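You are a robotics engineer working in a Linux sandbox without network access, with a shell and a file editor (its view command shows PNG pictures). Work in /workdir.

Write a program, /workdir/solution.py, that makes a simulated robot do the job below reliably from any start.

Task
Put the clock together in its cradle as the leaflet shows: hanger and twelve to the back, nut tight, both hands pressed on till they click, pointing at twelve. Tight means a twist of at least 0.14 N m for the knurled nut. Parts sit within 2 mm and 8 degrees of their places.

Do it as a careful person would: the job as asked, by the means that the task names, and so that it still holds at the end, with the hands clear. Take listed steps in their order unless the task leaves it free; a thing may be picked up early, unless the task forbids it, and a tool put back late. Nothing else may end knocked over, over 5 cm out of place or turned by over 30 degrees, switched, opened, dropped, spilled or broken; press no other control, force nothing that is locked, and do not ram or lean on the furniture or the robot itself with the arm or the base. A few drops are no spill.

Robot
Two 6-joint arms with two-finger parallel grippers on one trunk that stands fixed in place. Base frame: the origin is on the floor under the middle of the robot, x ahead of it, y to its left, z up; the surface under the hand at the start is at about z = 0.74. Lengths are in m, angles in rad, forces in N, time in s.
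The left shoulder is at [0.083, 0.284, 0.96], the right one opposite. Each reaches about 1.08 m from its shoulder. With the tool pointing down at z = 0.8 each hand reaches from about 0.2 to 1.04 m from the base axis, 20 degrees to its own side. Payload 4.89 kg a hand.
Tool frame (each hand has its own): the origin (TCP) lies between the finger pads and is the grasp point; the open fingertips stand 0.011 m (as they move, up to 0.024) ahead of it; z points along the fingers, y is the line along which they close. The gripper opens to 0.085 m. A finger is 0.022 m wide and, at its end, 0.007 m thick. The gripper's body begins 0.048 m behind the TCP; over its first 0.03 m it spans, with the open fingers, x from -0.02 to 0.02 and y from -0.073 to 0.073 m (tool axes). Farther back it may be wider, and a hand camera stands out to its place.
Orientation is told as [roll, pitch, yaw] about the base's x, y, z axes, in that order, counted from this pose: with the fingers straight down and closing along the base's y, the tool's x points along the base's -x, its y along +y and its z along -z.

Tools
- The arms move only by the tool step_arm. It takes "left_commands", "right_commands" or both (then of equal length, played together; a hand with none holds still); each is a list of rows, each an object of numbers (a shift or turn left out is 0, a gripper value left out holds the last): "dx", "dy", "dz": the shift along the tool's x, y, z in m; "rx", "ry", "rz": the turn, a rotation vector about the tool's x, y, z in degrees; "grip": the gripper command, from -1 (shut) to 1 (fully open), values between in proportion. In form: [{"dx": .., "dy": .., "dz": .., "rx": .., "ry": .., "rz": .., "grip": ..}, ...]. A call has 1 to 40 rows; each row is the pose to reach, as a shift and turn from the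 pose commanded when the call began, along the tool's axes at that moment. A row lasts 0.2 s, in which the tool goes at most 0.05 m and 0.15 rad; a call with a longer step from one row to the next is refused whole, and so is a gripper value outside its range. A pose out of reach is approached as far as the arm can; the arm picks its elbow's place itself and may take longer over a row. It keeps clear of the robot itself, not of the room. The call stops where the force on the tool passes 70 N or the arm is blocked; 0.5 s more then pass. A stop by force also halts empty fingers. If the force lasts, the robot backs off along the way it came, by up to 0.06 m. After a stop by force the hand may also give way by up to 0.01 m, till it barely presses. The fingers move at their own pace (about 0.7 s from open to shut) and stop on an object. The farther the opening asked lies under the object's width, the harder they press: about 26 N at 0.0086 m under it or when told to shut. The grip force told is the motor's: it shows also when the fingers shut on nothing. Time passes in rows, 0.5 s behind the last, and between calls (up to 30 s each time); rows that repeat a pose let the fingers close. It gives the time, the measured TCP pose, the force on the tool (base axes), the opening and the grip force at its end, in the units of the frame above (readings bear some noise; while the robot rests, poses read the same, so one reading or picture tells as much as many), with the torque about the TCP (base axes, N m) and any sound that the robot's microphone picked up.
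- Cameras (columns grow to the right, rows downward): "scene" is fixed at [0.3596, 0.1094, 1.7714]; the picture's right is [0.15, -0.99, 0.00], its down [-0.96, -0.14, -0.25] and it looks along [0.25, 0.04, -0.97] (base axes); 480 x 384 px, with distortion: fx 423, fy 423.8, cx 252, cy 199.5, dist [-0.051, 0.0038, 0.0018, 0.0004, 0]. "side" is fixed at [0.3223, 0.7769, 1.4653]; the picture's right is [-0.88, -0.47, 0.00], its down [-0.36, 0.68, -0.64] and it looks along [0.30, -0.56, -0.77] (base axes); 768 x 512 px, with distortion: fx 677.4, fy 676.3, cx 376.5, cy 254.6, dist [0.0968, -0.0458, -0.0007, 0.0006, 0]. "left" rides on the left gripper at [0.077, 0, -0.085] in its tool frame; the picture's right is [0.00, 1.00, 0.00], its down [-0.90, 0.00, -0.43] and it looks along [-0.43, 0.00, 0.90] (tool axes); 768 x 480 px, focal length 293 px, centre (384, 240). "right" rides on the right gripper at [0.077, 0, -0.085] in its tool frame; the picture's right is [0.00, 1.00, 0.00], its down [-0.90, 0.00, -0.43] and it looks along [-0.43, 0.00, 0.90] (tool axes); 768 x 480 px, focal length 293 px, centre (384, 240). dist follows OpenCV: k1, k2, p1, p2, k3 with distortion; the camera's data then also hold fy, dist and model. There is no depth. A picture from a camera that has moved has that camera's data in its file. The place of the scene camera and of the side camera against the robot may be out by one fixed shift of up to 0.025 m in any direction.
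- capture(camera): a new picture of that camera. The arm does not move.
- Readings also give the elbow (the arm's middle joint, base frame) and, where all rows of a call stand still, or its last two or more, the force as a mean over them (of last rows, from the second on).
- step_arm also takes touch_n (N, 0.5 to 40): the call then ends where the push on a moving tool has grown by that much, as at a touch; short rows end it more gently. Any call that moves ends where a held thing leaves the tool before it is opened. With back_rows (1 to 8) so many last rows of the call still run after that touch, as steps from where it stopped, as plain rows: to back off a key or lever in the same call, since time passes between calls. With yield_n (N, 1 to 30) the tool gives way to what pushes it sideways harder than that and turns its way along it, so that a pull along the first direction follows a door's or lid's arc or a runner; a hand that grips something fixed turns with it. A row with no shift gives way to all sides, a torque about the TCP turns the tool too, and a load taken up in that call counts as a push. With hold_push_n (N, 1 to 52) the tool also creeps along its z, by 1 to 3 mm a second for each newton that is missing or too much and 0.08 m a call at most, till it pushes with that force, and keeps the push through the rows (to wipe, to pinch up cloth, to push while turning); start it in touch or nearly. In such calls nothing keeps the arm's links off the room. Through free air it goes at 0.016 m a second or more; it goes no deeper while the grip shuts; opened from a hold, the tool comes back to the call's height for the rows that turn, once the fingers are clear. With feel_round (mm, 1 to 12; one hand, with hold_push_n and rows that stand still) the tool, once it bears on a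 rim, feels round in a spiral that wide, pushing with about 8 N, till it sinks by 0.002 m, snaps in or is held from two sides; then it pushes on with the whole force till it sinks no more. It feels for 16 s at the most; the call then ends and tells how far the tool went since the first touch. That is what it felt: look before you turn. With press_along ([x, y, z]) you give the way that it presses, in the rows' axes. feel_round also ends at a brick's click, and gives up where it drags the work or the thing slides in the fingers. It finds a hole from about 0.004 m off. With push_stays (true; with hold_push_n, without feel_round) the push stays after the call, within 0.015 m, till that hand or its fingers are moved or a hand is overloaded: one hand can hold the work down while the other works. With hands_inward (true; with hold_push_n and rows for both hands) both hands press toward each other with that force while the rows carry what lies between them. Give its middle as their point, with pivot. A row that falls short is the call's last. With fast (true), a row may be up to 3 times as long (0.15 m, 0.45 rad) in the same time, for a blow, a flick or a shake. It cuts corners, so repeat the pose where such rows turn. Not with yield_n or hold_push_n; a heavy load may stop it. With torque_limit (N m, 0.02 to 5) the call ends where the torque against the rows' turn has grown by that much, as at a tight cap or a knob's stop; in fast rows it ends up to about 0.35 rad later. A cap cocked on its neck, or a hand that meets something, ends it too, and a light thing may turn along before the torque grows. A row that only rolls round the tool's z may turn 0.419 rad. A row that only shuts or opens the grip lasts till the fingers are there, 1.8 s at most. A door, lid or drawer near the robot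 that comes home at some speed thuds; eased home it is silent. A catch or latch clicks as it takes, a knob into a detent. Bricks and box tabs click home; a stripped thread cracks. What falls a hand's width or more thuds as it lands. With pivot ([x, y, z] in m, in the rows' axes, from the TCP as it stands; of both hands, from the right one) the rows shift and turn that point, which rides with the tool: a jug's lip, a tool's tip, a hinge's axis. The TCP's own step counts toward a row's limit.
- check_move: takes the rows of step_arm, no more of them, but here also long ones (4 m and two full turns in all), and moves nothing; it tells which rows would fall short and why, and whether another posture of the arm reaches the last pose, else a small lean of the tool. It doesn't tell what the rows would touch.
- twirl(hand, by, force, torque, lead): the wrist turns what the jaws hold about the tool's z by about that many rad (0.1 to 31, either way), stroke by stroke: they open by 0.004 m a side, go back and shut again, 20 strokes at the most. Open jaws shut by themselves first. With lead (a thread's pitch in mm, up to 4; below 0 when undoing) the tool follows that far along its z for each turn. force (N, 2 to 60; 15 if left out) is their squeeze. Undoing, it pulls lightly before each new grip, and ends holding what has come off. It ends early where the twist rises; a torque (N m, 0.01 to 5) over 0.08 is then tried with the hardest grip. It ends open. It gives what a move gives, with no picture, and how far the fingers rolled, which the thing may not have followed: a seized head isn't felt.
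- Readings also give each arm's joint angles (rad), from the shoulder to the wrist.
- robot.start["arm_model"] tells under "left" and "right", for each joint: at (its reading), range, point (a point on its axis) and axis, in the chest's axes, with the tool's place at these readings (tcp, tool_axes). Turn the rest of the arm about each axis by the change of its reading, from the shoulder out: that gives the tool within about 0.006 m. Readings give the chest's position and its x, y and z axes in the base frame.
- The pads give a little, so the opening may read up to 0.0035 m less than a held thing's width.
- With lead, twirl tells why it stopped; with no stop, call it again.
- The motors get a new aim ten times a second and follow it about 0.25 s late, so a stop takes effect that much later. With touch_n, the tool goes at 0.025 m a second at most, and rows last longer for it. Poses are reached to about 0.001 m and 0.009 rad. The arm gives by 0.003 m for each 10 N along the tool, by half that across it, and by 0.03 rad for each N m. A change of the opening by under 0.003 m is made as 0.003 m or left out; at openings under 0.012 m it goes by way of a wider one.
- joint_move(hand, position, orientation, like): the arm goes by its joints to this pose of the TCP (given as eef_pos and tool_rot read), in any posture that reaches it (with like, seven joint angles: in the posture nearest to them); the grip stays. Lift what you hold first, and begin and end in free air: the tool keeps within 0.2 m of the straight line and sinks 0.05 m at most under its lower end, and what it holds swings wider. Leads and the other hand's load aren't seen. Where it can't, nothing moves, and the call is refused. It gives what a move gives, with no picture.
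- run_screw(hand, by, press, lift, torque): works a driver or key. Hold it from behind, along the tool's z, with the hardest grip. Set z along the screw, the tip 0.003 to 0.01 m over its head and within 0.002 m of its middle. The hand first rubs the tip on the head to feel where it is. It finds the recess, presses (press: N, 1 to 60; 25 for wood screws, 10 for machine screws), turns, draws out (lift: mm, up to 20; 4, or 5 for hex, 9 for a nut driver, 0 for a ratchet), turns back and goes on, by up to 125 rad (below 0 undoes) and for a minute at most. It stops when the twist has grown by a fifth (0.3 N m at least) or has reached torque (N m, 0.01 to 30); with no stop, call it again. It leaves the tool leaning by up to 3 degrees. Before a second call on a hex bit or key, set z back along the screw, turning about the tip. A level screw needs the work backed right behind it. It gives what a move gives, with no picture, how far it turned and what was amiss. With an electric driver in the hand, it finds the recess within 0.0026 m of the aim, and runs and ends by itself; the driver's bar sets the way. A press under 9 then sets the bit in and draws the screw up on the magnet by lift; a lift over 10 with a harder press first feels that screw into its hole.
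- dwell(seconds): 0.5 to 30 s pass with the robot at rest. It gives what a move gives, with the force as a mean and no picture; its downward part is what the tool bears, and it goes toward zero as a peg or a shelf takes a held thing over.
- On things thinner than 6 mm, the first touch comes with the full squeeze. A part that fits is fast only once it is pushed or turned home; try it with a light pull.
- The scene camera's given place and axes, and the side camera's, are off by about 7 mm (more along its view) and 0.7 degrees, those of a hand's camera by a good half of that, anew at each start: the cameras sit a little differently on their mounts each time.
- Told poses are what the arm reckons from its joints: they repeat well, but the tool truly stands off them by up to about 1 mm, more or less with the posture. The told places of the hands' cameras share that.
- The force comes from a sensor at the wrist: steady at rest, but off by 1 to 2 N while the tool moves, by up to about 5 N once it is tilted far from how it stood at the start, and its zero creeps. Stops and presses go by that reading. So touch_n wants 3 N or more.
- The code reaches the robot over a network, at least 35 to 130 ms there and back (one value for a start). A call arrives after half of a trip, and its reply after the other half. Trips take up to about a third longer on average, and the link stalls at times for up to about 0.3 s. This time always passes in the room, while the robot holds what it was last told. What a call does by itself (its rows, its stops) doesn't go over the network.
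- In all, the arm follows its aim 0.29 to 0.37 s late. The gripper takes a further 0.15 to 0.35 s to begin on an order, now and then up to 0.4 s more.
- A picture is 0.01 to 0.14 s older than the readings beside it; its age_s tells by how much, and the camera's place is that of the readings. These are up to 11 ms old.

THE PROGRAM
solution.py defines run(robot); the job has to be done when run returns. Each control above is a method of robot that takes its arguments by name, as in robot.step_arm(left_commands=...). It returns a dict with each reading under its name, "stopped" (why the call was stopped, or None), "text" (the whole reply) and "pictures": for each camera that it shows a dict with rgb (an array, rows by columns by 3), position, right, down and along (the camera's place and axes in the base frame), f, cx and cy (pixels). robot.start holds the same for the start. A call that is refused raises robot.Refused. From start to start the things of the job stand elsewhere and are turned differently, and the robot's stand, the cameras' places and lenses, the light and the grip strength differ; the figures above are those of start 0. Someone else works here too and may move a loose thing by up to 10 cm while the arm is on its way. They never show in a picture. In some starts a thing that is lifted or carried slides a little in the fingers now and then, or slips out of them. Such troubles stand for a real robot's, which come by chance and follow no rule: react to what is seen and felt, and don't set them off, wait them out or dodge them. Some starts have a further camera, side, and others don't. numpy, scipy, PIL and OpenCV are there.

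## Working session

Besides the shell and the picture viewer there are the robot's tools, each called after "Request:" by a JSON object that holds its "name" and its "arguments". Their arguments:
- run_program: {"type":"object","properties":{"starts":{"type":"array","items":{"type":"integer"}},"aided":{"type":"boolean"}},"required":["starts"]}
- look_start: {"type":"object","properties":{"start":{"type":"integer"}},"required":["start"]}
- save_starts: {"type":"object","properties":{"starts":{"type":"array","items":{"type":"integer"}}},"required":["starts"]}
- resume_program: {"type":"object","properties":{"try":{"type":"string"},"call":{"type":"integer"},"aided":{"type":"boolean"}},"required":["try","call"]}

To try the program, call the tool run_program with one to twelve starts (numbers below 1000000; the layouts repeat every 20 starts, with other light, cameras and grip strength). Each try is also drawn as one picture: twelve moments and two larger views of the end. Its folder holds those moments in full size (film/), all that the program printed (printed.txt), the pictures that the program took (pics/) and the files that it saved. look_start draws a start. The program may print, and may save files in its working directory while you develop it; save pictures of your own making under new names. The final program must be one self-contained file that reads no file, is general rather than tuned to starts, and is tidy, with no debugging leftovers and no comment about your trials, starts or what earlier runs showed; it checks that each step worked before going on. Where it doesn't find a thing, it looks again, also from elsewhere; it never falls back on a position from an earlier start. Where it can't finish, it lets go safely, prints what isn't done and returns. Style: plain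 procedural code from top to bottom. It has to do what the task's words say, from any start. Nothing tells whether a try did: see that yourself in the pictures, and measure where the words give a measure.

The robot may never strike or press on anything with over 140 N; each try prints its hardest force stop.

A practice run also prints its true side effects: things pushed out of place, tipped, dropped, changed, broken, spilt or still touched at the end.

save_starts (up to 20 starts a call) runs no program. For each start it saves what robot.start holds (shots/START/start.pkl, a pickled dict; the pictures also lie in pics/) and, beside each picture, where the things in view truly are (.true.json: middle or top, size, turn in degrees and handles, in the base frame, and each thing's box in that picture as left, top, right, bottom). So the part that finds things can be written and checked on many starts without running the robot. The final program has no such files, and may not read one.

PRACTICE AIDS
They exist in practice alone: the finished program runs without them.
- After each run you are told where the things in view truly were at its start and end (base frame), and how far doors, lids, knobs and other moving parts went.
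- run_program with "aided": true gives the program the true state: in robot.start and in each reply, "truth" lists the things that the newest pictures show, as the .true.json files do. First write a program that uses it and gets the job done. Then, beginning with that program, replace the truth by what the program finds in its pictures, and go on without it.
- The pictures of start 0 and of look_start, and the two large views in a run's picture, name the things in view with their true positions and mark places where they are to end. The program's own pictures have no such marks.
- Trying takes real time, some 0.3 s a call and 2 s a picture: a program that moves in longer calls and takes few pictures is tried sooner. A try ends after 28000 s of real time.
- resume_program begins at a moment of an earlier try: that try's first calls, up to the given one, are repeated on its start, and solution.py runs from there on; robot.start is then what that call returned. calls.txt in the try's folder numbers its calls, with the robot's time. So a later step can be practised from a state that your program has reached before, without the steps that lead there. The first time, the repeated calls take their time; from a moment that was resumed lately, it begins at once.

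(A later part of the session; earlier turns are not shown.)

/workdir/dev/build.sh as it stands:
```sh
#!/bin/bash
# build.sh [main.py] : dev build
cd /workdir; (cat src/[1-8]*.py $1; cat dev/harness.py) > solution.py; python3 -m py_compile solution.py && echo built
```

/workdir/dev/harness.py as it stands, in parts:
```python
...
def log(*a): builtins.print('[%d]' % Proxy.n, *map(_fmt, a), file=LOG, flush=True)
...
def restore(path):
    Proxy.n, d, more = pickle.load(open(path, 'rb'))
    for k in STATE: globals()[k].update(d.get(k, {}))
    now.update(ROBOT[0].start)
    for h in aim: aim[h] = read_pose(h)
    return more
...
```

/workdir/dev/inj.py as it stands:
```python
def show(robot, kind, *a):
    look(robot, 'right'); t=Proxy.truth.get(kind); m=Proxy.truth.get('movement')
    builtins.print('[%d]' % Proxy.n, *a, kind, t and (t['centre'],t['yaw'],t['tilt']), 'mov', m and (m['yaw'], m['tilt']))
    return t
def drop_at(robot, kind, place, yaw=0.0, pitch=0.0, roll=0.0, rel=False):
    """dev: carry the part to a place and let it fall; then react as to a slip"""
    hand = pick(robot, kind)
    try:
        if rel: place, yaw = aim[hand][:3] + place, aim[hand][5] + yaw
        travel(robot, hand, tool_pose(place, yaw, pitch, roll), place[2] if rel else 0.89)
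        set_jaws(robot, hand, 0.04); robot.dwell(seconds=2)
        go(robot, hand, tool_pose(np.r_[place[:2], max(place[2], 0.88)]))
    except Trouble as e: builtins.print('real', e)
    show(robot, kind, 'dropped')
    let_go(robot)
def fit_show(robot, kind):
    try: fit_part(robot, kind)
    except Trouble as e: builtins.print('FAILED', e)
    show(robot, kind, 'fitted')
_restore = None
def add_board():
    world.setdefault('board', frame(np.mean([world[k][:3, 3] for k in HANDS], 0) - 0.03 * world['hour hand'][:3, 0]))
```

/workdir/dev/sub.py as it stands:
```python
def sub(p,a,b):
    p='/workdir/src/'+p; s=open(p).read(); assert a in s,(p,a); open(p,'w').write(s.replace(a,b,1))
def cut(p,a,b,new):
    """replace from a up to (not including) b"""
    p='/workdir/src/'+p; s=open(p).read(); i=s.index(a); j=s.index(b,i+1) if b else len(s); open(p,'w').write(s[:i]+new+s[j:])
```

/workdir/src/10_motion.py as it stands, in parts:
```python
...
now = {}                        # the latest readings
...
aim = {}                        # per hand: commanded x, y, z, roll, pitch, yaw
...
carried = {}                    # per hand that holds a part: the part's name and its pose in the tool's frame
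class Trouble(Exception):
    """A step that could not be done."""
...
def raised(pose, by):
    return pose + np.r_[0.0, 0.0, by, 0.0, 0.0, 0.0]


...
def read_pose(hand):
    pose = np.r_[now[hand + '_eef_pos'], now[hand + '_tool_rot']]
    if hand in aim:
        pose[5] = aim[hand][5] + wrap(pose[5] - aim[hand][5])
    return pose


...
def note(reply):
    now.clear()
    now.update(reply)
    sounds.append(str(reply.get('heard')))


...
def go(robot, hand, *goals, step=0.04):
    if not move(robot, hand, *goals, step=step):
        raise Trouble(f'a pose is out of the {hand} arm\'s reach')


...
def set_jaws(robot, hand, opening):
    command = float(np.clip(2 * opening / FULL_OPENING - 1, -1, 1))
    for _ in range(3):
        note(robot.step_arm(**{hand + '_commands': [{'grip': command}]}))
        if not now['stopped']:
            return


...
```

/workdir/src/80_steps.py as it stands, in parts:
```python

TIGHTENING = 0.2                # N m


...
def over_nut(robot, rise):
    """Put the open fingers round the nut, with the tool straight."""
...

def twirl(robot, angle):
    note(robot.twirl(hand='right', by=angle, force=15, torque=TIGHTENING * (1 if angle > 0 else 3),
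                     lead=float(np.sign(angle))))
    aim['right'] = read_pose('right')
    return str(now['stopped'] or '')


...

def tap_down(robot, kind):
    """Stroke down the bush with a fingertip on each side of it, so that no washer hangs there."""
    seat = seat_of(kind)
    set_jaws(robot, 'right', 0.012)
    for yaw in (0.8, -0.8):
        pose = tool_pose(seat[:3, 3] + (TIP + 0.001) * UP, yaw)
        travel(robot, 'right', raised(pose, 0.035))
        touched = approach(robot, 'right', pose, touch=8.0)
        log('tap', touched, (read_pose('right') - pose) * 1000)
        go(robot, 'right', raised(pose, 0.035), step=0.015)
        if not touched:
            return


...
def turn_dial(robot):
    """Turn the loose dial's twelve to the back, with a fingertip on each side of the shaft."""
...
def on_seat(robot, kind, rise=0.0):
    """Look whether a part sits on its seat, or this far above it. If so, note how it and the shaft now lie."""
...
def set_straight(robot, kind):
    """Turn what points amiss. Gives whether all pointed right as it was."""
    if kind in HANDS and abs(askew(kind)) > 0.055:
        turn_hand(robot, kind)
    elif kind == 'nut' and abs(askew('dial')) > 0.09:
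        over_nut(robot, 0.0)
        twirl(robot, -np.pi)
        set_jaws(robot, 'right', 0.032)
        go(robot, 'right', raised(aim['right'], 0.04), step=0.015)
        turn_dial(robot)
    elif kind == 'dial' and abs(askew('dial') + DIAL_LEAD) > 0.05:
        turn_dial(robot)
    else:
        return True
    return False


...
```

```bash
cd /workdir && rm -rf runs/063_start35/pics; ls runs/059_start200; for d in runs/059_start2*; do echo $d $(grep -o " g[0-9]* " $d/trace.txt | tr -d ' g' | sort -n | tail -1) "|" $(grep twirl $d/trace.txt | tail -1 | grep -o "r\[.*\] F\|rolled.*strokes: [0-9]*") "|" $(grep -E "^\[[0-9]+\] (dial|shaft)" $d/log.txt | grep -o "\(dial\|shaft\)\|yaw [-0-9.]*" | tr '\n' ' ' | sed 's/yaw //g') "|" $(grep "on seat dial" $d/log.txt | grep -o "yaw [-0-9.]*"| tr '\n' ' '); done; cat src/70_dial.py | grep -n DIAL_LEAD; grep -n "DIAL_LEAD =" src/*
```

```text
calls.txt
cp_brass_washer.pkl
cp_dial.pkl
cp_hour_hand.pkl
cp_minute_hand.pkl
cp_movement.pkl
cp_nut.pkl
cp_rubber_washer.pkl
film
film.png
kept.pkl
log.txt
printed.txt
solution.py
trace.txt
runs/059_start200 32 | r[ 0.3 0.2 26. ] F rolled: 0.454 strokes: 2 | dial 0.0 shaft 0.4 dial 46.3 46.3 dial 46.3 46.3 dial 46.3 46.3 dial 4.1 4.0 dial 4.1 4.2 dial 4.1 4.1 dial 4.1 4.1 dial 4.1 4.1 dial 4.1 4.1 shaft 0.4 shaft 0.4 dial 0.6 shaft 0.4 shaft 0.4 shaft 0.4 | yaw 4.1
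runs/059_start201 40 | r[ 0.2 -0.3 -19. ] F rolled: 0.262 strokes: 2 | dial 0.0 shaft -0.6 dial 3.9 3.9 dial 3.9 3.9 dial 3.9 3.9 dial 3.5 3.6 dial 3.5 3.5 dial 3.5 3.5 dial 3.5 3.5 dial 3.5 3.5 dial 3.6 3.7 shaft -0.6 shaft -0.6 dial 0.1 shaft -0.6 shaft -0.6 shaft -0.6 | yaw 3.6
runs/059_start202 33 | r[ 0.2 0.1 -18.4] F rolled: 0.227 strokes: 2 | dial 0.0 shaft -0.0 dial 26.6 26.6 dial 26.6 26.6 dial 26.6 26.6 dial 3.9 3.9 dial 3.9 3.9 dial 3.9 3.9 dial 3.9 3.9 dial 3.9 3.9 dial 3.9 3.9 shaft -0.0 shaft -0.0 dial 1.0 shaft -0.0 shaft -0.0 shaft -0.0 shaft -0.0 shaft -0.0 | yaw 3.8
runs/059_start203 34 | r[ -0.1 -0.1 -25.6] F rolled: 0.14 strokes: 2 | dial 0.0 shaft -0.3 dial -0.6 -0.6 dial -0.6 -0.6 dial -0.6 -0.6 dial 3.4 3.4 dial 3.4 3.4 dial 3.4 3.4 dial 3.7 3.8 dial 3.7 3.7 dial 3.7 3.7 shaft -0.3 shaft -0.3 dial 1.3 shaft -0.3 shaft -0.3 shaft -0.3 | yaw 3.4
runs/059_start204 44 | r[ -0.1 -0.1 -15.6] F rolled: 0.017 strokes: 2 | dial 0.0 shaft -0.4 dial 12.7 12.7 dial 12.7 12.7 dial 12.7 12.7 dial 3.3 3.4 dial 3.4 3.3 dial 3.4 3.4 dial 3.4 3.4 dial 3.4 3.4 dial 3.4 3.5 shaft -0.4 shaft -0.4 dial 3.2 shaft -0.4 shaft -0.4 shaft -0.4 shaft -0.4 shaft -0.4 shaft -0.4 shaft -0.4 | yaw 3.4
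runs/059_start205 24 | r[ 0. 0.2 -45.9] F rolled: 0.593 strokes: 2 | dial 0.0 shaft -0.2 dial 55.4 55.5 dial 55.4 55.5 dial 55.4 55.5 dial 4.0 4.0 dial 4.0 3.9 dial 3.5 3.5 dial 3.5 3.5 dial 3.5 3.5 dial 3.5 3.5 shaft -0.2 shaft -0.2 dial -1.7 shaft -0.2 shaft -0.2 shaft -0.2 | yaw 3.7
runs/059_start206 40 | r[ -0.3 -0.2 -20.5] F rolled: 0.209 strokes: 2 | dial 0.0 shaft 0.0 dial 13.1 13.2 dial 13.1 13.2 dial 13.1 13.2 dial 3.0 3.8 dial 3.5 3.5 dial 3.5 3.5 dial 3.5 3.5 dial 3.9 3.8 dial 3.9 3.9 shaft 0.0 shaft 0.0 dial 1.8 shaft 0.0 shaft 0.0 shaft 0.0 | yaw 4.1
runs/059_start207 39 | r[ 0. 0.1 -27.6] F rolled: 0.157 strokes: 2 | dial 0.0 shaft -0.5 dial 62.5 62.6 dial 62.5 62.6 dial 62.5 62.6 dial 3.4 3.5 dial 3.4 3.4 dial 3.4 3.4 dial 4.0 4.0 dial 3.9 3.8 dial 3.9 3.9 shaft -0.5 shaft -0.5 dial 0.1 shaft -0.5 shaft -0.5 shaft -0.5 | yaw 3.7
runs/059_start208 37 | r[ -0.3 0. -16.5] F rolled: 0.017 strokes: 2 | dial 0.0 shaft -0.4 dial 30.4 30.4 dial 30.4 30.4 dial 30.4 30.4 dial 3.1 3.1 dial 3.1 3.1 dial 3.1 3.1 dial 3.1 3.1 dial 3.1 3.1 dial 3.1 3.2 shaft -0.4 shaft -0.4 dial 1.0 shaft -0.4 shaft -0.4 shaft -0.4 shaft -0.4 shaft -0.4 | yaw 3.2
runs/059_start209 36 | r[ -0.1 0.1 -28.5] F rolled: 0.14 strokes: 2 | dial 0.0 shaft -0.2 dial 53.6 53.7 dial 53.6 53.7 dial 53.6 53.7 dial 2.3 3.8 dial 3.5 3.6 dial 3.5 3.5 dial 4.3 3.5 dial 3.8 3.7 dial 3.7 3.7 shaft -0.2 shaft -0.2 dial 1.6 shaft -0.2 shaft -0.2 shaft -0.2 | yaw 3.6
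runs/059_start210 29 | r[ -0.1 -0.5 -20.5] F rolled: 0.244 strokes: 2 | dial 0.0 shaft 0.5 dial 30.6 30.7 dial 30.6 30.7 dial 30.6 30.7 dial 4.3 4.3 dial 4.3 4.4 dial 4.3 4.3 dial 4.3 4.3 dial 4.3 4.3 dial 4.3 4.3 shaft 0.5 shaft 0.5 dial 0.8 shaft 0.5 shaft 0.5 shaft 0.5 shaft 0.5 shaft 0.5 | yaw 4.3
runs/059_start211 28 | r[ 0. 0.2 -24.8] F rolled: 0.157 strokes: 2 | dial 0.0 shaft -0.7 dial 1.4 1.4 dial 1.4 1.4 dial 1.4 1.4 dial 2.5 2.6 dial 3.0 3.0 dial 3.0 3.0 dial 3.0 3.0 dial 3.0 3.0 dial 3.0 2.9 shaft -0.7 shaft -0.7 dial -3.7 shaft -0.7 dial -1.0 shaft -0.7 shaft -0.7 shaft -0.7 shaft -0.7 shaft -0.7 | yaw 3.0
4:DIAL_LEAD = 0.065               # tightening the nut turns the dial back by about this much
134:    end = frame(shaft[:3, 3] + SEATS['dial'] * UP, turn([0, 0, yaw_of(shaft) + DIAL_LEAD]))
src/70_dial.py:4:DIAL_LEAD = 0.065               # tightening the nut turns the dial back by about this much
```

```bash
cd /workdir && cat > dev/e.py <<'E'
from sub import *
sub('80_steps.py', "TIGHTENING = 0.2                # N m\n", "TIGHT, FIRM = 0.17, 0.24        # N m: the twist that the nut has to resist, and that of a last stroke for good measure\n")
cut('80_steps.py', "def twirl(robot, angle):", "def tap_down", '''def twirl(robot, angle, torque):
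    """Turn the nut, clockwise for an angle above zero. Gives whether it resisted this twist."""
    wrist = now['right_joint angles'][-1]
    note(robot.twirl(hand='right', by=angle, force=15, torque=torque, lead=float(np.sign(angle))))
    aim['right'][5] -= now['right_joint angles'][-1] - wrist
    log('twirl', angle, torque, np.degrees(aim['right'][5]), np.degrees(now['right_tool_rot'][2]), now['stopped'])
    aim['right'] = read_pose('right')
    return 'torque' in str(now['stopped'])


def leave_nut(robot):
    set_jaws(robot, 'right', 0.032)
    go(robot, 'right', raised(aim['right'], 0.04), step=0.015)


def tighten_nut(robot):
    """Run the nut down turn by turn till it resists."""
    for turns in range(12):
        over_nut(robot, 0.0 if turns else 0.002)
        if twirl(robot, 2 * np.pi, TIGHT):
            over_nut(robot, 0.0)
            twirl(robot, 1.0, FIRM)
            return leave_nut(robot)
        if now['stopped']:
            break
    leave_nut(robot)
    raise Trouble('the nut does not come tight')


''')
sub('80_steps.py', """        twirl(robot, -np.pi)
        set_jaws(robot, 'right', 0.032)
        go(robot, 'right', raised(aim['right'], 0.04), step=0.015)
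""", """        twirl(robot, -2.0, 0.6)
        leave_nut(robot)
""")
sub('70_dial.py', "DIAL_LEAD = 0.065 ", "DIAL_LEAD = 0.075 ")
E
python3 dev/e.py; cat > dev/r2.py <<'E'
def main(robot):
    global carry, DIAL_LEAD
    restore('/workdir/runs/042_start35/cp_hour_hand.pkl')
    show(robot, 'dial', 'before'); 
    over_nut(robot, 0.0); twirl(robot, -np.pi, 0.6); leave_nut(robot)
    on_seat(robot, 'nut'); show(robot, 'dial', 'loosened')
    DIAL_LEAD = 0.3; turn_dial(robot); DIAL_LEAD = 0.075
    on_seat(robot, 'nut'); show(robot, 'dial', 'turned amiss')
    carry = lambda robot, kind: None
    fit_show(robot, 'nut'); show(robot, 'dial', 'end')
E
dev/build.sh "dev/inj.py dev/r2.py"
```

```text
built
```

Request:
{"name": "resume_program", "arguments": {"try": "042_start35", "call": 256, "aided": true}}

```text
start 35: the program ran to its end; ended at 840 s after 93 calls; force stops 0; side effects: none; picture: runs/064_start35/film.png
truly, at the start (base frame, m): clock movement middle [0.743, 0.03, 0.763], turned -95.0 degrees; rubber washer middle [0.557, -0.087, 0.756], turned -101.0 degrees; poured clock face middle [0.606, 0.312, 0.818], turned -41.0 degrees; brass washer middle [0.547, -0.141, 0.756], turned -101.0 degrees; knurled nut middle [0.622, -0.355, 0.744], turned 87.0 degrees; hour hand middle [0.659, -0.133, 0.758], turned -101.0 degrees; minute hand middle [0.658, -0.194, 0.758], turned -101.0 degrees; dial rest middle [0.606, 0.312, 0.777], turned -69.0 degrees; clock parts board middle [0.613, -0.154, 0.747], turned -101.0 degrees
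truly, at the end (base frame, m): clock movement middle [0.696, 0.12, 0.825], turned -90.0 degrees; poured clock face middle [0.684, 0.12, 0.823], turned -85.0 degrees; brass washer middle [0.684, 0.12, 0.827], turned -131.0 degrees; knurled nut middle [0.685, 0.12, 0.831], turned 46.0 degrees; hour hand middle [0.659, -0.133, 0.758], turned -101.0 degrees; minute hand middle [0.658, -0.194, 0.758], turned -101.0 degrees; dial rest middle [0.606, 0.312, 0.777], turned -69.0 degrees; leaflet middle [0.922, 0.004, 0.873], turned -91.0 degrees; clock parts board middle [0.613, -0.154, 0.747], turned -101.0 degrees
[257] before dial ([0.685, 0.12, 0.823], -89.0, 0) mov (-89.0, 0)
[271] loosened dial ([0.685, 0.12, 0.823], -88.0, 0) mov (-88.0, 0)
[285] turned amiss dial ([0.684, 0.12, 0.823], -73.0, 0) mov (-88.0, 0)
[291] With the nut: the nut does not come tight.
[325] The nut did not sit right.
[348] fitted nut ([0.685, 0.12, 0.831], 46.0, 0) mov (-90.0, 0)
[349] end dial ([0.684, 0.12, 0.823], -85.0, 0) mov (-90.0, 0)
```

```bash
cd /workdir && rm -rf runs/064_start35/pics; grep -v "truth\|view" runs/064_start35/log.txt | cut -c1-330 | head -50; grep twirl runs/064_start35/trace.txt | cut -c1-330
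```

```text
[261] twirl -3.142 0.600 179.702 179.794 None
[270] on seat nut [684.9 119.9 835. ] yaw 0.4 tilt 0.0 off [-0.2 -0.1 -0. ] support 0.704 colour 0.783
[270] dial [685.  120.1 825.8] yaw 2.2 tilt 0.0
[270] shaft [684.9 119.8 818.4] yaw 0.4 tilt 0.0
[276] miss right [ 0.6 -0.6 -4.   2.  -2.   2. ]
[284] on seat nut [685.1 120.1 835.3] yaw 0.4 tilt 0.0 off [0.2 0.2 0.3] support 0.716 colour 0.791
[284] dial [684.3 120.2 826. ] yaw 16.8 tilt 0.0
[284] shaft [685.1 119.8 818.7] yaw 0.4 tilt 0.0
[289]     289 twirl r t687 p[685.5 120.4 859.8] r[-0.1  0.3 60.1] F[ 0.3  0.3 -0.6] w5.3 g27 {'by': 6.283185307179586, 'force': 15, 'torque': 0.17, 'lead': 1.0} | fingers rolled: 2.094 strokes: 2 stopped: the grip shut on nothing
[289] twirl 6.283 0.170 59.828 60.103 the grip shut on nothing
[291] PRINT With the nut: the nut does not come tight.
[298] on seat nut [685.  119.8 835. ] yaw 0.4 tilt 0.0 off [-0.1 -0.  -0.3] support 0.729 colour 0.776
[298] dial [684.2 119.9 826. ] yaw 12.9 tilt 0.0
[298] shaft [684.9 119.6 818.4] yaw 0.4 tilt 0.0
[302]     302 twirl r t718 p[684.3 119.4 855.8] r[0.4 0.  6.3] F[ 0.2 -0.2 -0.2] w31.5 g0 {'by': 6.283185307179586, 'force': 15, 'torque': 0.17, 'lead': 1.0} | fingers rolled: 0.82 strokes: 2 stopped: the twist at the wrist rose to the torque asked for
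[302] twirl 6.283 0.170 6.371 6.303 the twist at the wrist rose to the torque asked for
[304]     304 twirl r t734 p[684.9 120.2 853.7] r[-0.1 -0.2 -7.6] F[-0.4  0.2 -0.5] w31.5 g0 {'by': 1.0, 'force': 15, 'torque': 0.24, 'lead': 1.0} | fingers rolled: 0.576 strokes: 2 stopped: the twist at the wrist rose to the torque asked for
[304] twirl 1.000 0.240 -7.552 -7.620 the twist at the wrist rose to the torque asked for
[313] on seat nut [685.  120.3 834.7] yaw 0.4 tilt 0.0 off [ 0.1  0.7 -0.3] support 0.726 colour 0.778
[313] dial [684.1 120.4 825.9] yaw 14.1 tilt 0.0
[313] shaft [684.9 120.3 818.1] yaw 0.4 tilt 0.0
[317] twirl -2.000 0.600 114.592 114.592 None
[324] miss right [-0.3 -0.1 -4.3 -2.   2.   0. ]
[325] PRINT The nut did not sit right.
[332] on seat nut [685.1 120.  834.9] yaw 0.4 tilt 0.0 off [ 0.2 -0.3  0.2] support 0.732 colour 0.770
[332] dial [684.4 120.1 826.1] yaw 7.6 tilt 0.0
[332] shaft [685.1 119.8 818.3] yaw 0.4 tilt 0.0
[336]     336 twirl r t810 p[685.4 119.8 855.6] r[   0.2    0.1 -116.7] F[ 0.1  0.6 -0.2] w31.5 g0 {'by': 6.283185307179586, 'force': 15, 'torque': 0.17, 'lead': 1.0} | fingers rolled: 1.466 strokes: 3 stopped: the twist at the wrist rose to the torque asked for
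[336] twirl 6.283 0.170 -116.952 -116.712 the twist at the wrist rose to the torque asked for
[338]     338 twirl r t828 p[685.4 119.9 854.1] r[  0.2   0.1 -33.4] F[-0.3  0.  -0.3] w31.5 g0 {'by': 1.0, 'force': 15, 'torque': 0.24, 'lead': 1.0} | fingers rolled: 0.384 strokes: 2 stopped: the twist at the wrist rose to the torque asked for
[338] twirl 1.000 0.240 -33.507 -33.403 the twist at the wrist rose to the torque asked for
[347] on seat nut [685.1 119.8 834.9] yaw 0.4 tilt 0.0 off [ 0.1 -0.   0.1] support 0.742 colour 0.775
[347] dial [684.4 119.9 826.1] yaw 5.3 tilt 0.0
[347] shaft [685.1 119.7 818.3] yaw 0.4 tilt 0.0
[349] end, real 347.535
261 twirl r t625 p[685.3 120.3 854.7] r[  0.2   0.2 179.8] F[-0.3 -0.1 -0.6] w31.5 g0 {'by': -3.141592653589793, 'force': 15, 'torque': 0.6, 'lead': -1.0} | fingers rolled: -3.142 strokes: 2
289 twirl r t687 p[685.5 120.4 859.8] r[-0.1  0.3 60.1] F[ 0.3  0.3 -0.6] w5.3 g27 {'by': 6.283185307179586, 'force': 15, 'torque': 0.17, 'lead': 1.0} | fingers rolled: 2.094 strokes: 2 stopped: the grip shut on nothing
302 twirl r t718 p[684.3 119.4 855.8] r[0.4 0.  6.3] F[ 0.2 -0.2 -0.2] w31.5 g0 {'by': 6.283185307179586, 'force': 15, 'torque': 0.17, 'lead': 1.0} | fingers rolled: 0.82 strokes: 2 stopped: the twist at the wrist rose to the torque asked for
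304 twirl r t734 p[684.9 120.2 853.7] r[-0.1 -0.2 -7.6] F[-0.4  0.2 -0.5] w31.5 g0 {'by': 1.0, 'force': 15, 'torque': 0.24, 'lead': 1.0} | fingers rolled: 0.576 strokes: 2 stopped: the twist at the wrist rose to the torque asked for
317 twirl r t764 p[685.1 119.8 854.8] r[ -0.1   0.  114.6] F[-0.1  0.1 -0.6] w31.5 g0 {'by': -2.0, 'force': 15, 'torque': 0.6, 'lead': -1.0} | fingers rolled: -2.007 strokes: 2
336 twirl r t810 p[685.4 119.8 855.6] r[   0.2    0.1 -116.7] F[ 0.1  0.6 -0.2] w31.5 g0 {'by': 6.283185307179586, 'force': 15, 'torque': 0.17, 'lead': 1.0} | fingers rolled: 1.466 strokes: 3 stopped: the twist at the wrist rose to the torque asked for
338 twirl r t828 p[685.4 119.9 854.1] r[  0.2   0.1 -33.4] F[-0.3  0.  -0.3] w31.5 g0 {'by': 1.0, 'force': 15, 'torque': 0.24, 'lead': 1.0} | fingers rolled: 0.384 strokes: 2 stopped: the twist at the wrist rose to the torque asked for
```

```bash
cd /workdir && cat > dev/e.py <<'E'
from sub import *
sub('80_steps.py', "        if now['stopped']:\n            break\n    leave_nut", "        if turns and now['stopped']:\n            break\n    leave_nut")
E
python3 dev/e.py; cat > dev/r2.py <<'E'
def main(robot):
    restore('/workdir/runs/042_start35/cp_movement.pkl'); add_board()
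    carried.clear(); show(robot, 'movement', 'before')
    fit_show(robot, 'movement')
E
dev/build.sh "dev/inj.py dev/r2.py"
```

```text
built
```

Request:
{"name": "resume_program", "arguments": {"try": "048_start35", "call": 91, "aided": true}}

```text
start 35: the program ran to its end; ended at 387 s after 124 calls; force stops 0; side effects: none; picture: runs/065_start35/film.png
truly, at the start (base frame, m): clock movement middle [0.743, 0.03, 0.763], turned -95.0 degrees; rubber washer middle [0.557, -0.087, 0.756], turned -101.0 degrees; poured clock face middle [0.606, 0.312, 0.818], turned -41.0 degrees; brass washer middle [0.547, -0.141, 0.756], turned -101.0 degrees; knurled nut middle [0.622, -0.355, 0.744], turned 87.0 degrees; hour hand middle [0.659, -0.133, 0.758], turned -101.0 degrees; minute hand middle [0.658, -0.194, 0.758], turned -101.0 degrees; dial rest middle [0.606, 0.312, 0.777], turned -69.0 degrees; clock parts board middle [0.613, -0.154, 0.747], turned -101.0 degrees
truly, at the end (base frame, m): clock movement middle [0.696, 0.12, 0.825], turned -90.0 degrees; rubber washer middle [0.557, -0.087, 0.756], turned -101.0 degrees; poured clock face middle [0.606, 0.312, 0.818], turned -41.0 degrees; brass washer middle [0.547, -0.141, 0.756], turned -101.0 degrees; knurled nut middle [0.622, -0.355, 0.744], turned 87.0 degrees; hour hand middle [0.659, -0.133, 0.758], turned -101.0 degrees; minute hand middle [0.658, -0.194, 0.758], turned -101.0 degrees; dial rest middle [0.606, 0.312, 0.777], turned -69.0 degrees; leaflet middle [0.922, 0.004, 0.873], turned -91.0 degrees; clock parts board middle [0.613, -0.154, 0.747], turned -101.0 degrees
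[66] before movement ([0.747, -0.055, 0.764], 85.0, 131) mov (85.0, 131)
[189] fitted movement ([0.696, 0.12, 0.825], -90.0, 0) mov (-90.0, 0)
```

Request:
{"name": "resume_program", "arguments": {"try": "045_start35", "call": 92, "aided": true}}

```text
start 35: the program ran to its end; ended at 393 s after 124 calls; force stops 0; side effects: none; picture: runs/066_start35/film.png
truly, at the start (base frame, m): clock movement middle [0.743, 0.03, 0.763], turned -95.0 degrees; rubber washer middle [0.557, -0.087, 0.756], turned -101.0 degrees; poured clock face middle [0.606, 0.312, 0.818], turned -41.0 degrees; brass washer middle [0.547, -0.141, 0.756], turned -101.0 degrees; knurled nut middle [0.622, -0.355, 0.744], turned 87.0 degrees; hour hand middle [0.659, -0.133, 0.758], turned -101.0 degrees; minute hand middle [0.658, -0.194, 0.758], turned -101.0 degrees; dial rest middle [0.606, 0.312, 0.777], turned -69.0 degrees; clock parts board middle [0.613, -0.154, 0.747], turned -101.0 degrees
truly, at the end (base frame, m): clock movement middle [0.696, 0.12, 0.825], turned -89.0 degrees; rubber washer middle [0.557, -0.087, 0.756], turned -101.0 degrees; poured clock face middle [0.606, 0.312, 0.818], turned -41.0 degrees; brass washer middle [0.547, -0.141, 0.756], turned -101.0 degrees; knurled nut middle [0.622, -0.355, 0.744], turned 87.0 degrees; hour hand middle [0.659, -0.133, 0.758], turned -101.0 degrees; minute hand middle [0.658, -0.194, 0.758], turned -101.0 degrees; dial rest middle [0.606, 0.312, 0.777], turned -69.0 degrees; leaflet middle [0.922, 0.004, 0.873], turned -91.0 degrees; clock parts board middle [0.613, -0.154, 0.747], turned -101.0 degrees
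[66] before movement ([0.649, -0.051, 0.756], 0.0, 131) mov (0.0, 131)
[189] fitted movement ([0.696, 0.12, 0.825], -89.0, 0) mov (-89.0, 0)
```

```bash
cd /workdir && rm -rf runs/06[56]_start35/pics; python3 dev/final.py; cat src/20_camera.py src/30_shapes.py src/40_vision.py src/45_calibrate.py | grep -v -E '^\s*(log|keep)\('
```

```text
final 1533 lines; long: [(635, 125), (795, 124), (1164, 121), (1201, 121), (1422, 123)]


def camera(view, error=None):
    """Place and axes of the camera that took this view."""
    error = mount[view['hand']] if error is None else error
    return (view['place'] + view['axes'] @ (CAMERA_PLACE + error[:3]),
            view['axes'] @ Rotation.from_rotvec(error[3:]).as_matrix() @ CAMERA_AXES)


def project(view, points, error=None):
    place, axes = camera(view, error)
    local = (points - place) @ axes
    return local[..., :2] / np.maximum(local[..., 2:], 1e-3) * view['f'] + view['centre']


def sample(image, pixels):
    grid = pixels.astype(np.float32).reshape(len(pixels), -1, 2)
    values = cv2.remap(image, grid, None, cv2.INTER_LINEAR, borderMode=cv2.BORDER_REPLICATE)
    return values.reshape(pixels.shape[:-1] + image.shape[2:])


def colours(view):
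    """The picture with its colour cast taken out."""
    if 'colours' not in view:
        view['colours'] = view['rgb'].astype(np.float32) * balance[view['hand']]
    return view['colours']


def set_balance(hand, views):
    """Most of what a survey shows is grey table."""
    pixels = np.concatenate([v['rgb'][20:280:4, 100:-100:4].reshape(-1, 3) for v in views]).astype(float) + 1
    grey = np.median(pixels / pixels.mean(1, keepdims=True), 0)
    balance[hand] = (1 / 255 / grey).astype(np.float32)


def clear_of_gripper(view):
    """Mask of the picture's pixels that show neither the fingers nor the gripper's body."""
    if 'clear' not in view:
        mask = np.full(view['rgb'].shape[:2], 255, np.uint8)
        half = view['opening'] / 2
        tip = TIP - 0.013 * max(0.0, (half - 0.02) / 0.0225) ** 2
        margin = 0.0007 if mount[view['hand']].any() else 0.005
        finger = [(0.011, half - margin, tip + margin), (0.011, half + 0.008 + margin, tip + margin),
                  (0.012, half + 0.016 + margin, tip - 0.03), (0.012, half - margin, tip - 0.04)]
        linkage = [(0.016, half + 0.003, tip - 0.03), (0.02, half + 0.036, tip - 0.03),
                   (0.02, 0.08, -0.055), (0.02, min(half, 0.012), -0.05)]
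        body = [(0.02, -0.08, -0.042), (0.02, 0.08, -0.042), (0.02, 0.08, -0.07), (0.02, -0.08, -0.07)]
        for part in (finger, linkage, body):
            for side in (-1, 1):
                corners = np.array([(sign * x, side * y, z) for x, y, z in part for sign in (-1, 1)])
                pixels = project(view, view['place'] + corners @ view['axes'].T)
                cv2.fillConvexPoly(mask, cv2.convexHull(np.round(pixels).astype(np.int32)), 0)
        mask[:3], mask[-3:], mask[:, :3], mask[:, -3:] = 0, 0, 0, 0
        view['clear'] = mask
    return view['clear']


# The parts. Each has its origin in the middle of its top face and its x axis toward
# the hanger, the twelve or the tip. Outlines are given in mm.

def frame(place, axes=np.eye(3)):
    matrix = np.eye(4)
    matrix[:3, :3], matrix[:3, 3] = axes, place
    return matrix


def placed(pose, points):
    return points @ pose[:3, :3].T + pose[:3, 3]


def yaw_of(pose):
    return np.arctan2(pose[1, 0], pose[0, 0])


def tilt_of(pose):
    return np.arccos(np.clip(pose[2, 2], -1, 1))


def arc(radius, middle=(0, 0), first=0.0, last=360.0, count=24):
    angles = np.radians(np.linspace(first, last, count + 1))
    return np.c_[np.cos(angles), np.sin(angles)] * radius + middle


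def rounded_square(half, radius):
    signs = ((1, 1), (-1, 1), (-1, -1), (1, -1))
    corners = [arc(radius, np.multiply(s, half - radius), 90 * i, 90 * i + 90, 6) for i, s in enumerate(signs)]
    return np.vstack(corners + [corners[0][:1]])


def trace(line, z, gap):
    """Evenly spaced points along a line, and the normals to the right of its way."""
    line = np.asarray(line, float)
    length = np.r_[0, np.cumsum(np.linalg.norm(np.diff(line, axis=0), axis=1))]
    count = max(2, int(length[-1] / gap))
    at = (np.arange(count) + 0.5) * length[-1] / count
    points, ahead, behind = (np.c_[np.interp(at + d, length, line[:, 0]), np.interp(at + d, length, line[:, 1])]
                             for d in (0, gap / 3, -gap / 3))
    way = unit(ahead - behind)
    return np.c_[points, np.full(count, z)] / 1000, np.c_[way[:, 1], -way[:, 0], np.zeros(count)]


def wall(line, top, bottom, gap=1.0, crease=False):
    """Edges of an upright wall: its top shows where it faces away (1), its foot where it faces the camera (-1)."""
    edges = [(*trace(line, top, gap), 0 if crease else 1)]
    return edges if bottom is None else edges + [(*trace(line, bottom, gap), -1)]


def spots(lines, z=0.0, gap=2.0):
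    return np.vstack([trace(line, z, gap)[0] for line in lines])


def circle(radius, middle=(0, 0)):
    return arc(radius, middle, count=72)


def leanings(yaws=(0,), lean=0.0):
    flat = [turn([0, 0, np.radians(yaw)]) for yaw in yaws]
    return np.array(flat + [Rotation.from_rotvec(lean * heading(a)).as_matrix()
                            for a in np.arange(12 if lean else 0) * np.pi / 6])


def ring_shape(colour, outer, inner, height):
    face = spots([circle(inner + 1.8), circle((inner + outer) / 2), circle(outer - 1.6)])
    cues = [(colour, face, spots([circle(outer + 1.8), circle(outer + 3.5)]))]
    if colour != 'dark':
        cues.append((colour, face, spots([circle(1.0), circle(inner - 1.7)], gap=1.0)))
    thick = height > 3
    edges = wall(circle(outer), -0.2, 0.2 - height, 0.7, thick)
    edges += wall(circle(inner)[::-1], -0.2, None if thick else 0.2 - height, 0.7, thick)
    return {'cues': cues, 'edges': edges, 'turns': leanings(lean=0.55), 'round': True, 'height': height / 1000}


def hand_shape(colour, hole, root, waist, widest, length):
    upper = np.array([(length, 0.4), (waist, widest), (6.6, root)])
    tail = np.array([(-6.6, 3.2), (-18, 4.2), (-18, -4.2), (-6.6, -3.2)])
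    blade = np.vstack([upper[::-1] * [1, -1], upper])
    hub = wall(circle(7.1), -0.2, None, 0.5, True) + wall(circle(hole)[::-1], -0.1, None, 0.6, True)
    for first in (40, 220):
        hub += wall(arc(7.1, first=first, last=first + 100), -0.2, -5.8, 0.7)[1:]
    edges, overturned = (hub + wall(blade, top, top - 1.9, 1.5) + wall(tail, top, top - 1.9) for top in (-4.0, -0.1))
    cues = [(colour, spots([circle(5.0)]), spots([arc(10.5, first=a, last=a + 100) for a in (40, 220)]))]
    cues.append(('dark', spots([circle(hole / 4)], -0.5, 0.8), spots([circle(5.0)])))
    for first, last in ((-16, -9), (9, length / 2), (length / 2, length - 10)):
        inside = spots([[(first, y), (last, y)] for y in (-1, 1)], -3)
        cues.append((colour, inside, spots([[(first, y), (last, y)] for y in (-8.5, 8.5)], -3)))
    return {'cues': cues, 'marks': cues[2:], 'edges': edges, 'overturned': overturned,
            'turns': leanings(range(0, 360, 3)), 'height': 0.006, 'length': length / 1000}


def movement_shape():
    hanger = [(28, -8.9), (50, -8.9), (50, 8.9), (28, 8.9)]
    body = spots([rounded_square(25, 6), rounded_square(20, 5)], gap=5)
    bush = np.array([(0, 0, z / 1000) for z in range(2, 15, 2)])
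    cues = [('dark', body, spots([rounded_square(37, 14)], -8, 5)), ('yellow', bush, body)]
    return {'cues': cues, 'edges': wall(rounded_square(28, 7.5), -0.3, -15.7, 1.5), 'posts': SHAFT,
            'hanger': wall(hanger, -0.5, -1.8) + wall(circle(3.9, (42, 0))[::-1], -0.5, -1.8),
            'turns': leanings(range(0, 90, 5)), 'height': 0.016}


def fallen_shape():
    """The movement on its side or face down, with -x the way up. It is held by the upper half of its flanks."""
    return {'cues': [('dark', spots([circle(3), circle(8)]), spots([circle(48), circle(54)], gap=6))],
            'edges': movement_shape()['edges'], 'posts': SHAFT, 'turns': leanings(), 'height': 0.056,
            'handle': np.array([-0.014, 0.0, -0.008])}


def cradle_shape():
    edges, clips = wall(rounded_square(33.7, 1.5), -0.4, None, 2.0), []
    for index, signs in enumerate(((1, 1), (-1, 1), (-1, -1), (1, -1))):
        inner, middle, outer = (arc(r, np.multiply(signs, 20.8), 90 * index, 90 * index + 90) for r in (7.7, 9.7, 11.7))
        edges += wall(np.vstack([outer, inner[::-1], outer[:1]]), 7, 0, 0.8)
        clips.append(middle)
    top = spots([rounded_square(8, 4), rounded_square(20, 14), circle(25)], gap=5)
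    return {'cues': [('wood', top, spots([clip], 6.5)) for clip in clips], 'edges': edges,
            'turns': leanings(range(-45, 45, 3))}


def dial_shape():
    hours = [80 * heading(np.pi / 6 * hour)[:2] for hour in range(1, 12)]
    between = [80 * heading(np.pi / 6 * (hour + 0.5))[:2] for hour in range(12)]
    edges = wall(circle(89.9), -0.3, -5.7, 6.0)
    for dot in hours:
        edges += wall(circle(2.7, dot), 0, None, 1.2, True)
    gaps = spots([circle(1.0, middle) for middle in between], gap=3)
    cues = [('blue', spots([circle(86), circle(74)], gap=8), spots([circle(96), circle(100)], -3, 8))]
    marks = [('yellow', spots([circle(0.8, dot) for dot in hours], gap=2), gaps),
             ('yellow', spots([[(73, -4), (73, 4), (75, 3), (75, -3)]], gap=1.5), gaps)]
    return {'cues': cues, 'marks': marks, 'edges': edges, 'turns': leanings(), 'height': 0.006}


SHAFT = [(0.0039, 0.002, 0.014), (0.0026, 0.0185, 0.023), (0.00175, 0.0255, 0.029)]    # radius, from, to
STEPS = ('movement', 'rubber washer', 'dial', 'brass washer', 'nut', 'hour hand', 'minute hand')
WASHERS = ('rubber washer', 'brass washer')
HANDS = ('hour hand', 'minute hand')
SHAPES = {'cradle': cradle_shape(), 'dial': dial_shape(),
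          'movement': movement_shape(), 'fallen movement': fallen_shape(),
          'rubber washer': ring_shape('dark', 13, 4.4, 2), 'brass washer': ring_shape('yellow', 10.5, 4.4, 1.6),
          'nut': ring_shape('pale', 10.4, 4.2, 7),
          'hour hand': hand_shape('yellow', 2.9, 3.3, 35, 5.2, 53),
          'minute hand': hand_shape('pale', 2.0, 3.1, 50, 3.9, 75)}


def channel(view, name):
    """A picture of one colour quality, scaled so that a clear difference is about 2."""
    if name not in view:
        red, green, blue = cv2.split(cv2.GaussianBlur(colours(view), (0, 0), 0.6))
        most = np.maximum(np.maximum(red, green), blue) + 0.05
        if name == 'dark':
            view[name] = -np.log(most) / 0.14
        elif name == 'pale':
            view[name] = np.log(np.minimum(np.minimum(red, green), blue) + 0.05) / 0.06
        elif name == 'yellow':
            view[name] = np.clip(np.minimum(2 * green - red - blue, red - blue) / most, 0, 0.25) / 0.04
        elif name == 'blue':
            view[name] = np.clip((blue - red) / most, 0, 0.16) / 0.04
        else:
            view[name] = np.clip((red - blue) / most, 0, 0.4) / 0.07
    return view[name]


def likeness(view, cues, places, turns):
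    """For each pose, how well the colours on and beside the part differ as they should (1 at best)."""
    scores = []
    for name, on, off in cues:
        pixels = project(view, places[:, None] + np.vstack([on, off]) @ turns.transpose(0, 2, 1))
        values = sample(channel(view, name), pixels)
        seen = sample(clear_of_gripper(view), pixels) > 250
        level = (values[:, :len(on)].mean(1) + values[:, len(on):].mean(1)) / 2
        votes = np.tanh(values - level[:, None]) * seen
        scores.append((votes[:, :len(on)].mean(1) - votes[:, len(on):].mean(1)) / 2)
    return (np.min(scores, 0) + np.mean(scores, 0)) / 2


def candidates(view, cues, middle, reach, count):
    """Places on the level of middle where the part's colours, averaged over all its turns, fit best."""
    name, on, off = cues[0]
    size = np.linalg.norm(off[:, :2], axis=1).max()
    cell = np.clip(size / 16, 0.001, 0.002)
    steps = np.arange(-int(reach / cell), int(reach / cell) + 1) * cell
    grid = middle + steps[:, None, None] * [1, 0, 0] + steps[None, :, None] * [0, 1, 0]
    pixels = project(view, grid)
    span = np.arange(-int(size / cell) - 2, int(size / cell) + 3) * cell
    radii = np.hypot(span[:, None], span[None, :])
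    weights = []
    for points in (on, off):
        weight = np.exp(-((radii[..., None] - np.linalg.norm(points[:, :2], axis=1)) / cell) ** 2).sum(2)
        weights.append((weight / weight.sum()).astype(np.float32))
    plan = sample(channel(view, name), pixels)
    inside, outside = (cv2.filter2D(plan, -1, weight) for weight in weights)
    unrest = np.sqrt(np.maximum(cv2.filter2D(plan * plan, -1, weights[0]) - inside ** 2, 0))
    score = (inside - outside) / (unrest + 1.5)
    score[cv2.filter2D((sample(clear_of_gripper(view), pixels) > 250).astype(np.float32), -1, weights[0]) < 0.7] = 0
    peaks = np.argwhere((score == cv2.dilate(score, np.ones((9, 9)))) & (score > 0.25))
    peaks = sorted(peaks, key=lambda peak: -score[tuple(peak)])[:count]
    return [grid[tuple(peak)] for peak in peaks], cell


def detect(view, kind, middle, reach, count=8):
    """Likely poses of a part in one view, as (score, pose), the best first."""
    shape = SHAPES[kind]
    places, cell = candidates(view, shape['cues'], middle, reach, count)
    around = np.array([(x, y, 0) for x in range(-2, 3) for y in range(-2, 3)])
    found = []
    for place in places:
        turns = shape['turns']
        for step in (2.0 * cell, cell, 0.4 * cell):
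            pairs = np.array([(a, t) for a in range(len(around)) for t in range(len(turns))])
            scores = likeness(view, shape['cues'], place + step * around[pairs[:, 0]], turns[pairs[:, 1]])
            order = pairs[np.argsort(-scores)]
            place, turns = place + step * around[order[0, 0]], turns[list(dict.fromkeys(order[:, 1]))[:6]]
        found.append((scores.max(), frame(place, turns[0])))
    return sorted(found, key=lambda item: -item[0])


def shown_edges(view, edges, posts, pose):
    """The points of the part's edges that this view can show, and the ways in which the edges run there."""
    eye = pose[:3, :3].T @ (camera(view)[0] - pose[:3, 3])
    points, ways = [], []
    for spot, normal, side in edges:
        keep = side * eye[2] * np.sum((eye - spot) * normal, axis=1) <= 0
        points.append(spot[keep])
        ways.append(np.cross(UP, normal[keep]))
    for radius, low, high in posts:
        heights = np.arange(low, high, 0.0005)[:, None]
        for sign in (-1, 1):
            points.append(sign * radius * unit(np.cross(UP, eye)) + heights * UP)
            ways.append(np.ones_like(heights) * UP)
    return np.vstack(points), np.vstack(ways)


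def drawn_edges(view, edges, posts, pose):
    """The part's edge points that no finger hides, with their pixels and their normals in the picture."""
    points, ways = shown_edges(view, edges, posts, pose)
    pixels = project(view, placed(pose, points))
    along = unit(project(view, placed(pose, points + 1e-4 * ways)) - pixels)
    keep = sample(clear_of_gripper(view), pixels) > 250
    return points[keep], pixels[keep], along[keep, ::-1] * [1, -1]


def contrast(view, pixels, normal):
    """How much the colour changes across these pixels."""
    if 'smooth' not in view:
        view['smooth'] = cv2.GaussianBlur(colours(view), (0, 0), 0.6)
    ahead, behind = (sample(view['smooth'], pixels + side * normal) for side in (0.75, -0.75))
    return np.linalg.norm(ahead - behind, axis=-1) / (np.linalg.norm(ahead + behind, axis=-1) ** 0.5 + 0.1)


def snap(views, edges, posts, pose, reach, depth=0.0, step=0.0005):
    """Shift a pose, by reach within the part's plane and by depth out of it, to where its edges meet most contrast."""
    across, up = (np.arange(-int(far / step), int(far / step) + 1) * step for far in (reach, depth))
    shifts = np.array([(x, y, z) for x in across for y in across for z in up])
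    score = -np.linalg.norm(shifts, axis=1)
    for view in views:
        points, _, normal = drawn_edges(view, edges, posts, pose)
        if len(points):
            every = len(points) // 150 + 1
            pixels = project(view, placed(pose, points[::every] + shifts[:, None]))
            score += np.tanh(contrast(view, pixels, normal[::every]) / 0.08).mean(1)
    return pose @ frame(shifts[score.argmax()])


def find_edges(view, edges, posts, pose, reach):
    """Look across each expected edge for the real one. Gives the points seen, their pixels, normals and strengths."""
    points, pixels, normal = drawn_edges(view, edges, posts, pose)
    if not len(points):
        return points, pixels, normal, np.zeros(0)
    offsets = np.arange(-reach - 0.25, reach + 0.26, 0.25)
    slope = contrast(view, pixels[:, None] + offsets[:, None] * normal[:, None], normal[:, None])
    peak = (slope[:, 1:-1] >= slope[:, :-2]) & (slope[:, 1:-1] > slope[:, 2:])
    merit = peak * slope[:, 1:-1] * np.exp(-(offsets[1:-1] / reach) ** 2)
    rows, best = np.arange(len(points)), merit.argmax(1) + 1
    before, top, after = slope[rows, best - 1], slope[rows, best], slope[rows, best + 1]
    offset = offsets[best] + 0.125 * np.clip((after - before) / np.maximum(2 * top - before - after, 1e-6), -1, 1)
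    strength = np.clip((top - 0.012) / 0.04, 0, 1) * peak.any(1)
    return points, pixels + offset[:, None] * normal, normal, strength


def nudged(pose, change, axes):
    return frame(pose[:3, 3] + axes @ change[:3], Rotation.from_rotvec(axes @ change[3:]).as_matrix() @ pose[:3, :3])


def fit(views, edges, posts, start, spread, axes=np.eye(3), reaches=(4, 3, 2, 1.5)):
    """Refine a pose till the part's edges lie on those in the views.

    spread tells how far start may be off, along and about axes. Gives the pose and the share of edges met.
    """
    change, pose, support = np.zeros(6), start, 0.0
    for reach in reaches:
        hits = [find_edges(view, edges, posts, pose, reach) for view in views]
        strength = np.concatenate([hit[3] for hit in hits])
        if len(strength) < 12:
            return start, 0.0

        def misses(trial):
            at = nudged(start, trial, axes)
            return np.concatenate([np.sum((project(view, placed(at, points)) - pixels) * normal, axis=1)
                                   for view, (points, pixels, normal, _) in zip(views, hits)])

        for _ in range(4):
            miss = misses(change)
            slopes = np.column_stack([(misses(change + step) - miss) / 1e-6 for step in np.eye(6) * 1e-6])
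            weight = strength / (1 + (miss / (0.3 * reach)) ** 2)
            stiffness = slopes.T @ (slopes * weight[:, None]) + np.diag(1 / np.square(spread))
            change = change - np.linalg.solve(stiffness, slopes.T @ (weight * miss) + change / np.square(spread))
        pose = nudged(start, change, axes)
        support = np.mean(strength * np.exp(-(misses(change) / 0.9) ** 2))
    return pose, support


def calibrate(hand, views, edges, guesses):
    """Work out how the camera sits on its mount from many views of a few small round things.

    Gives whether the views agree.
    """
    mount[hand] = np.zeros(6)
    state = np.r_[mount[hand], np.ravel(guesses)]
    for reach in (0.012, 0.002, 0.001):
        sightings = []
        for view in views:
            for index, place in enumerate(state[6:].reshape(-1, 3)):
                pose = snap([view], edges, [], frame(place), reach)
                pose, support = fit([view], edges, [], pose, [0.003] * 3 + [1e-5] * 3, reaches=(3, 2, 1.5))
                if support > 0.5:
                    sightings.append((view, index, project(view, pose[:3, 3])))
        if len({id(view) for view, _, _ in sightings}) < 0.75 * len(views):
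            return False

        def misses(trial):
            places = trial[6:].reshape(-1, 3)
            seen = [(project(view, places[index], trial[:6]) - pixel) / 0.25 for view, index, pixel in sightings]
            return np.r_[np.ravel(seen), trial[:3] / 0.004, trial[3:6] / 0.008, (places - guesses).ravel() / 0.02]

        state = least_squares(misses, state, loss='soft_l1', x_scale=0.001).x
        mount[hand] = state[:6]
        for view in views:
            view.pop('clear', None)
    return np.median(np.abs(misses(state)[:2 * len(sightings)])) < 4
```

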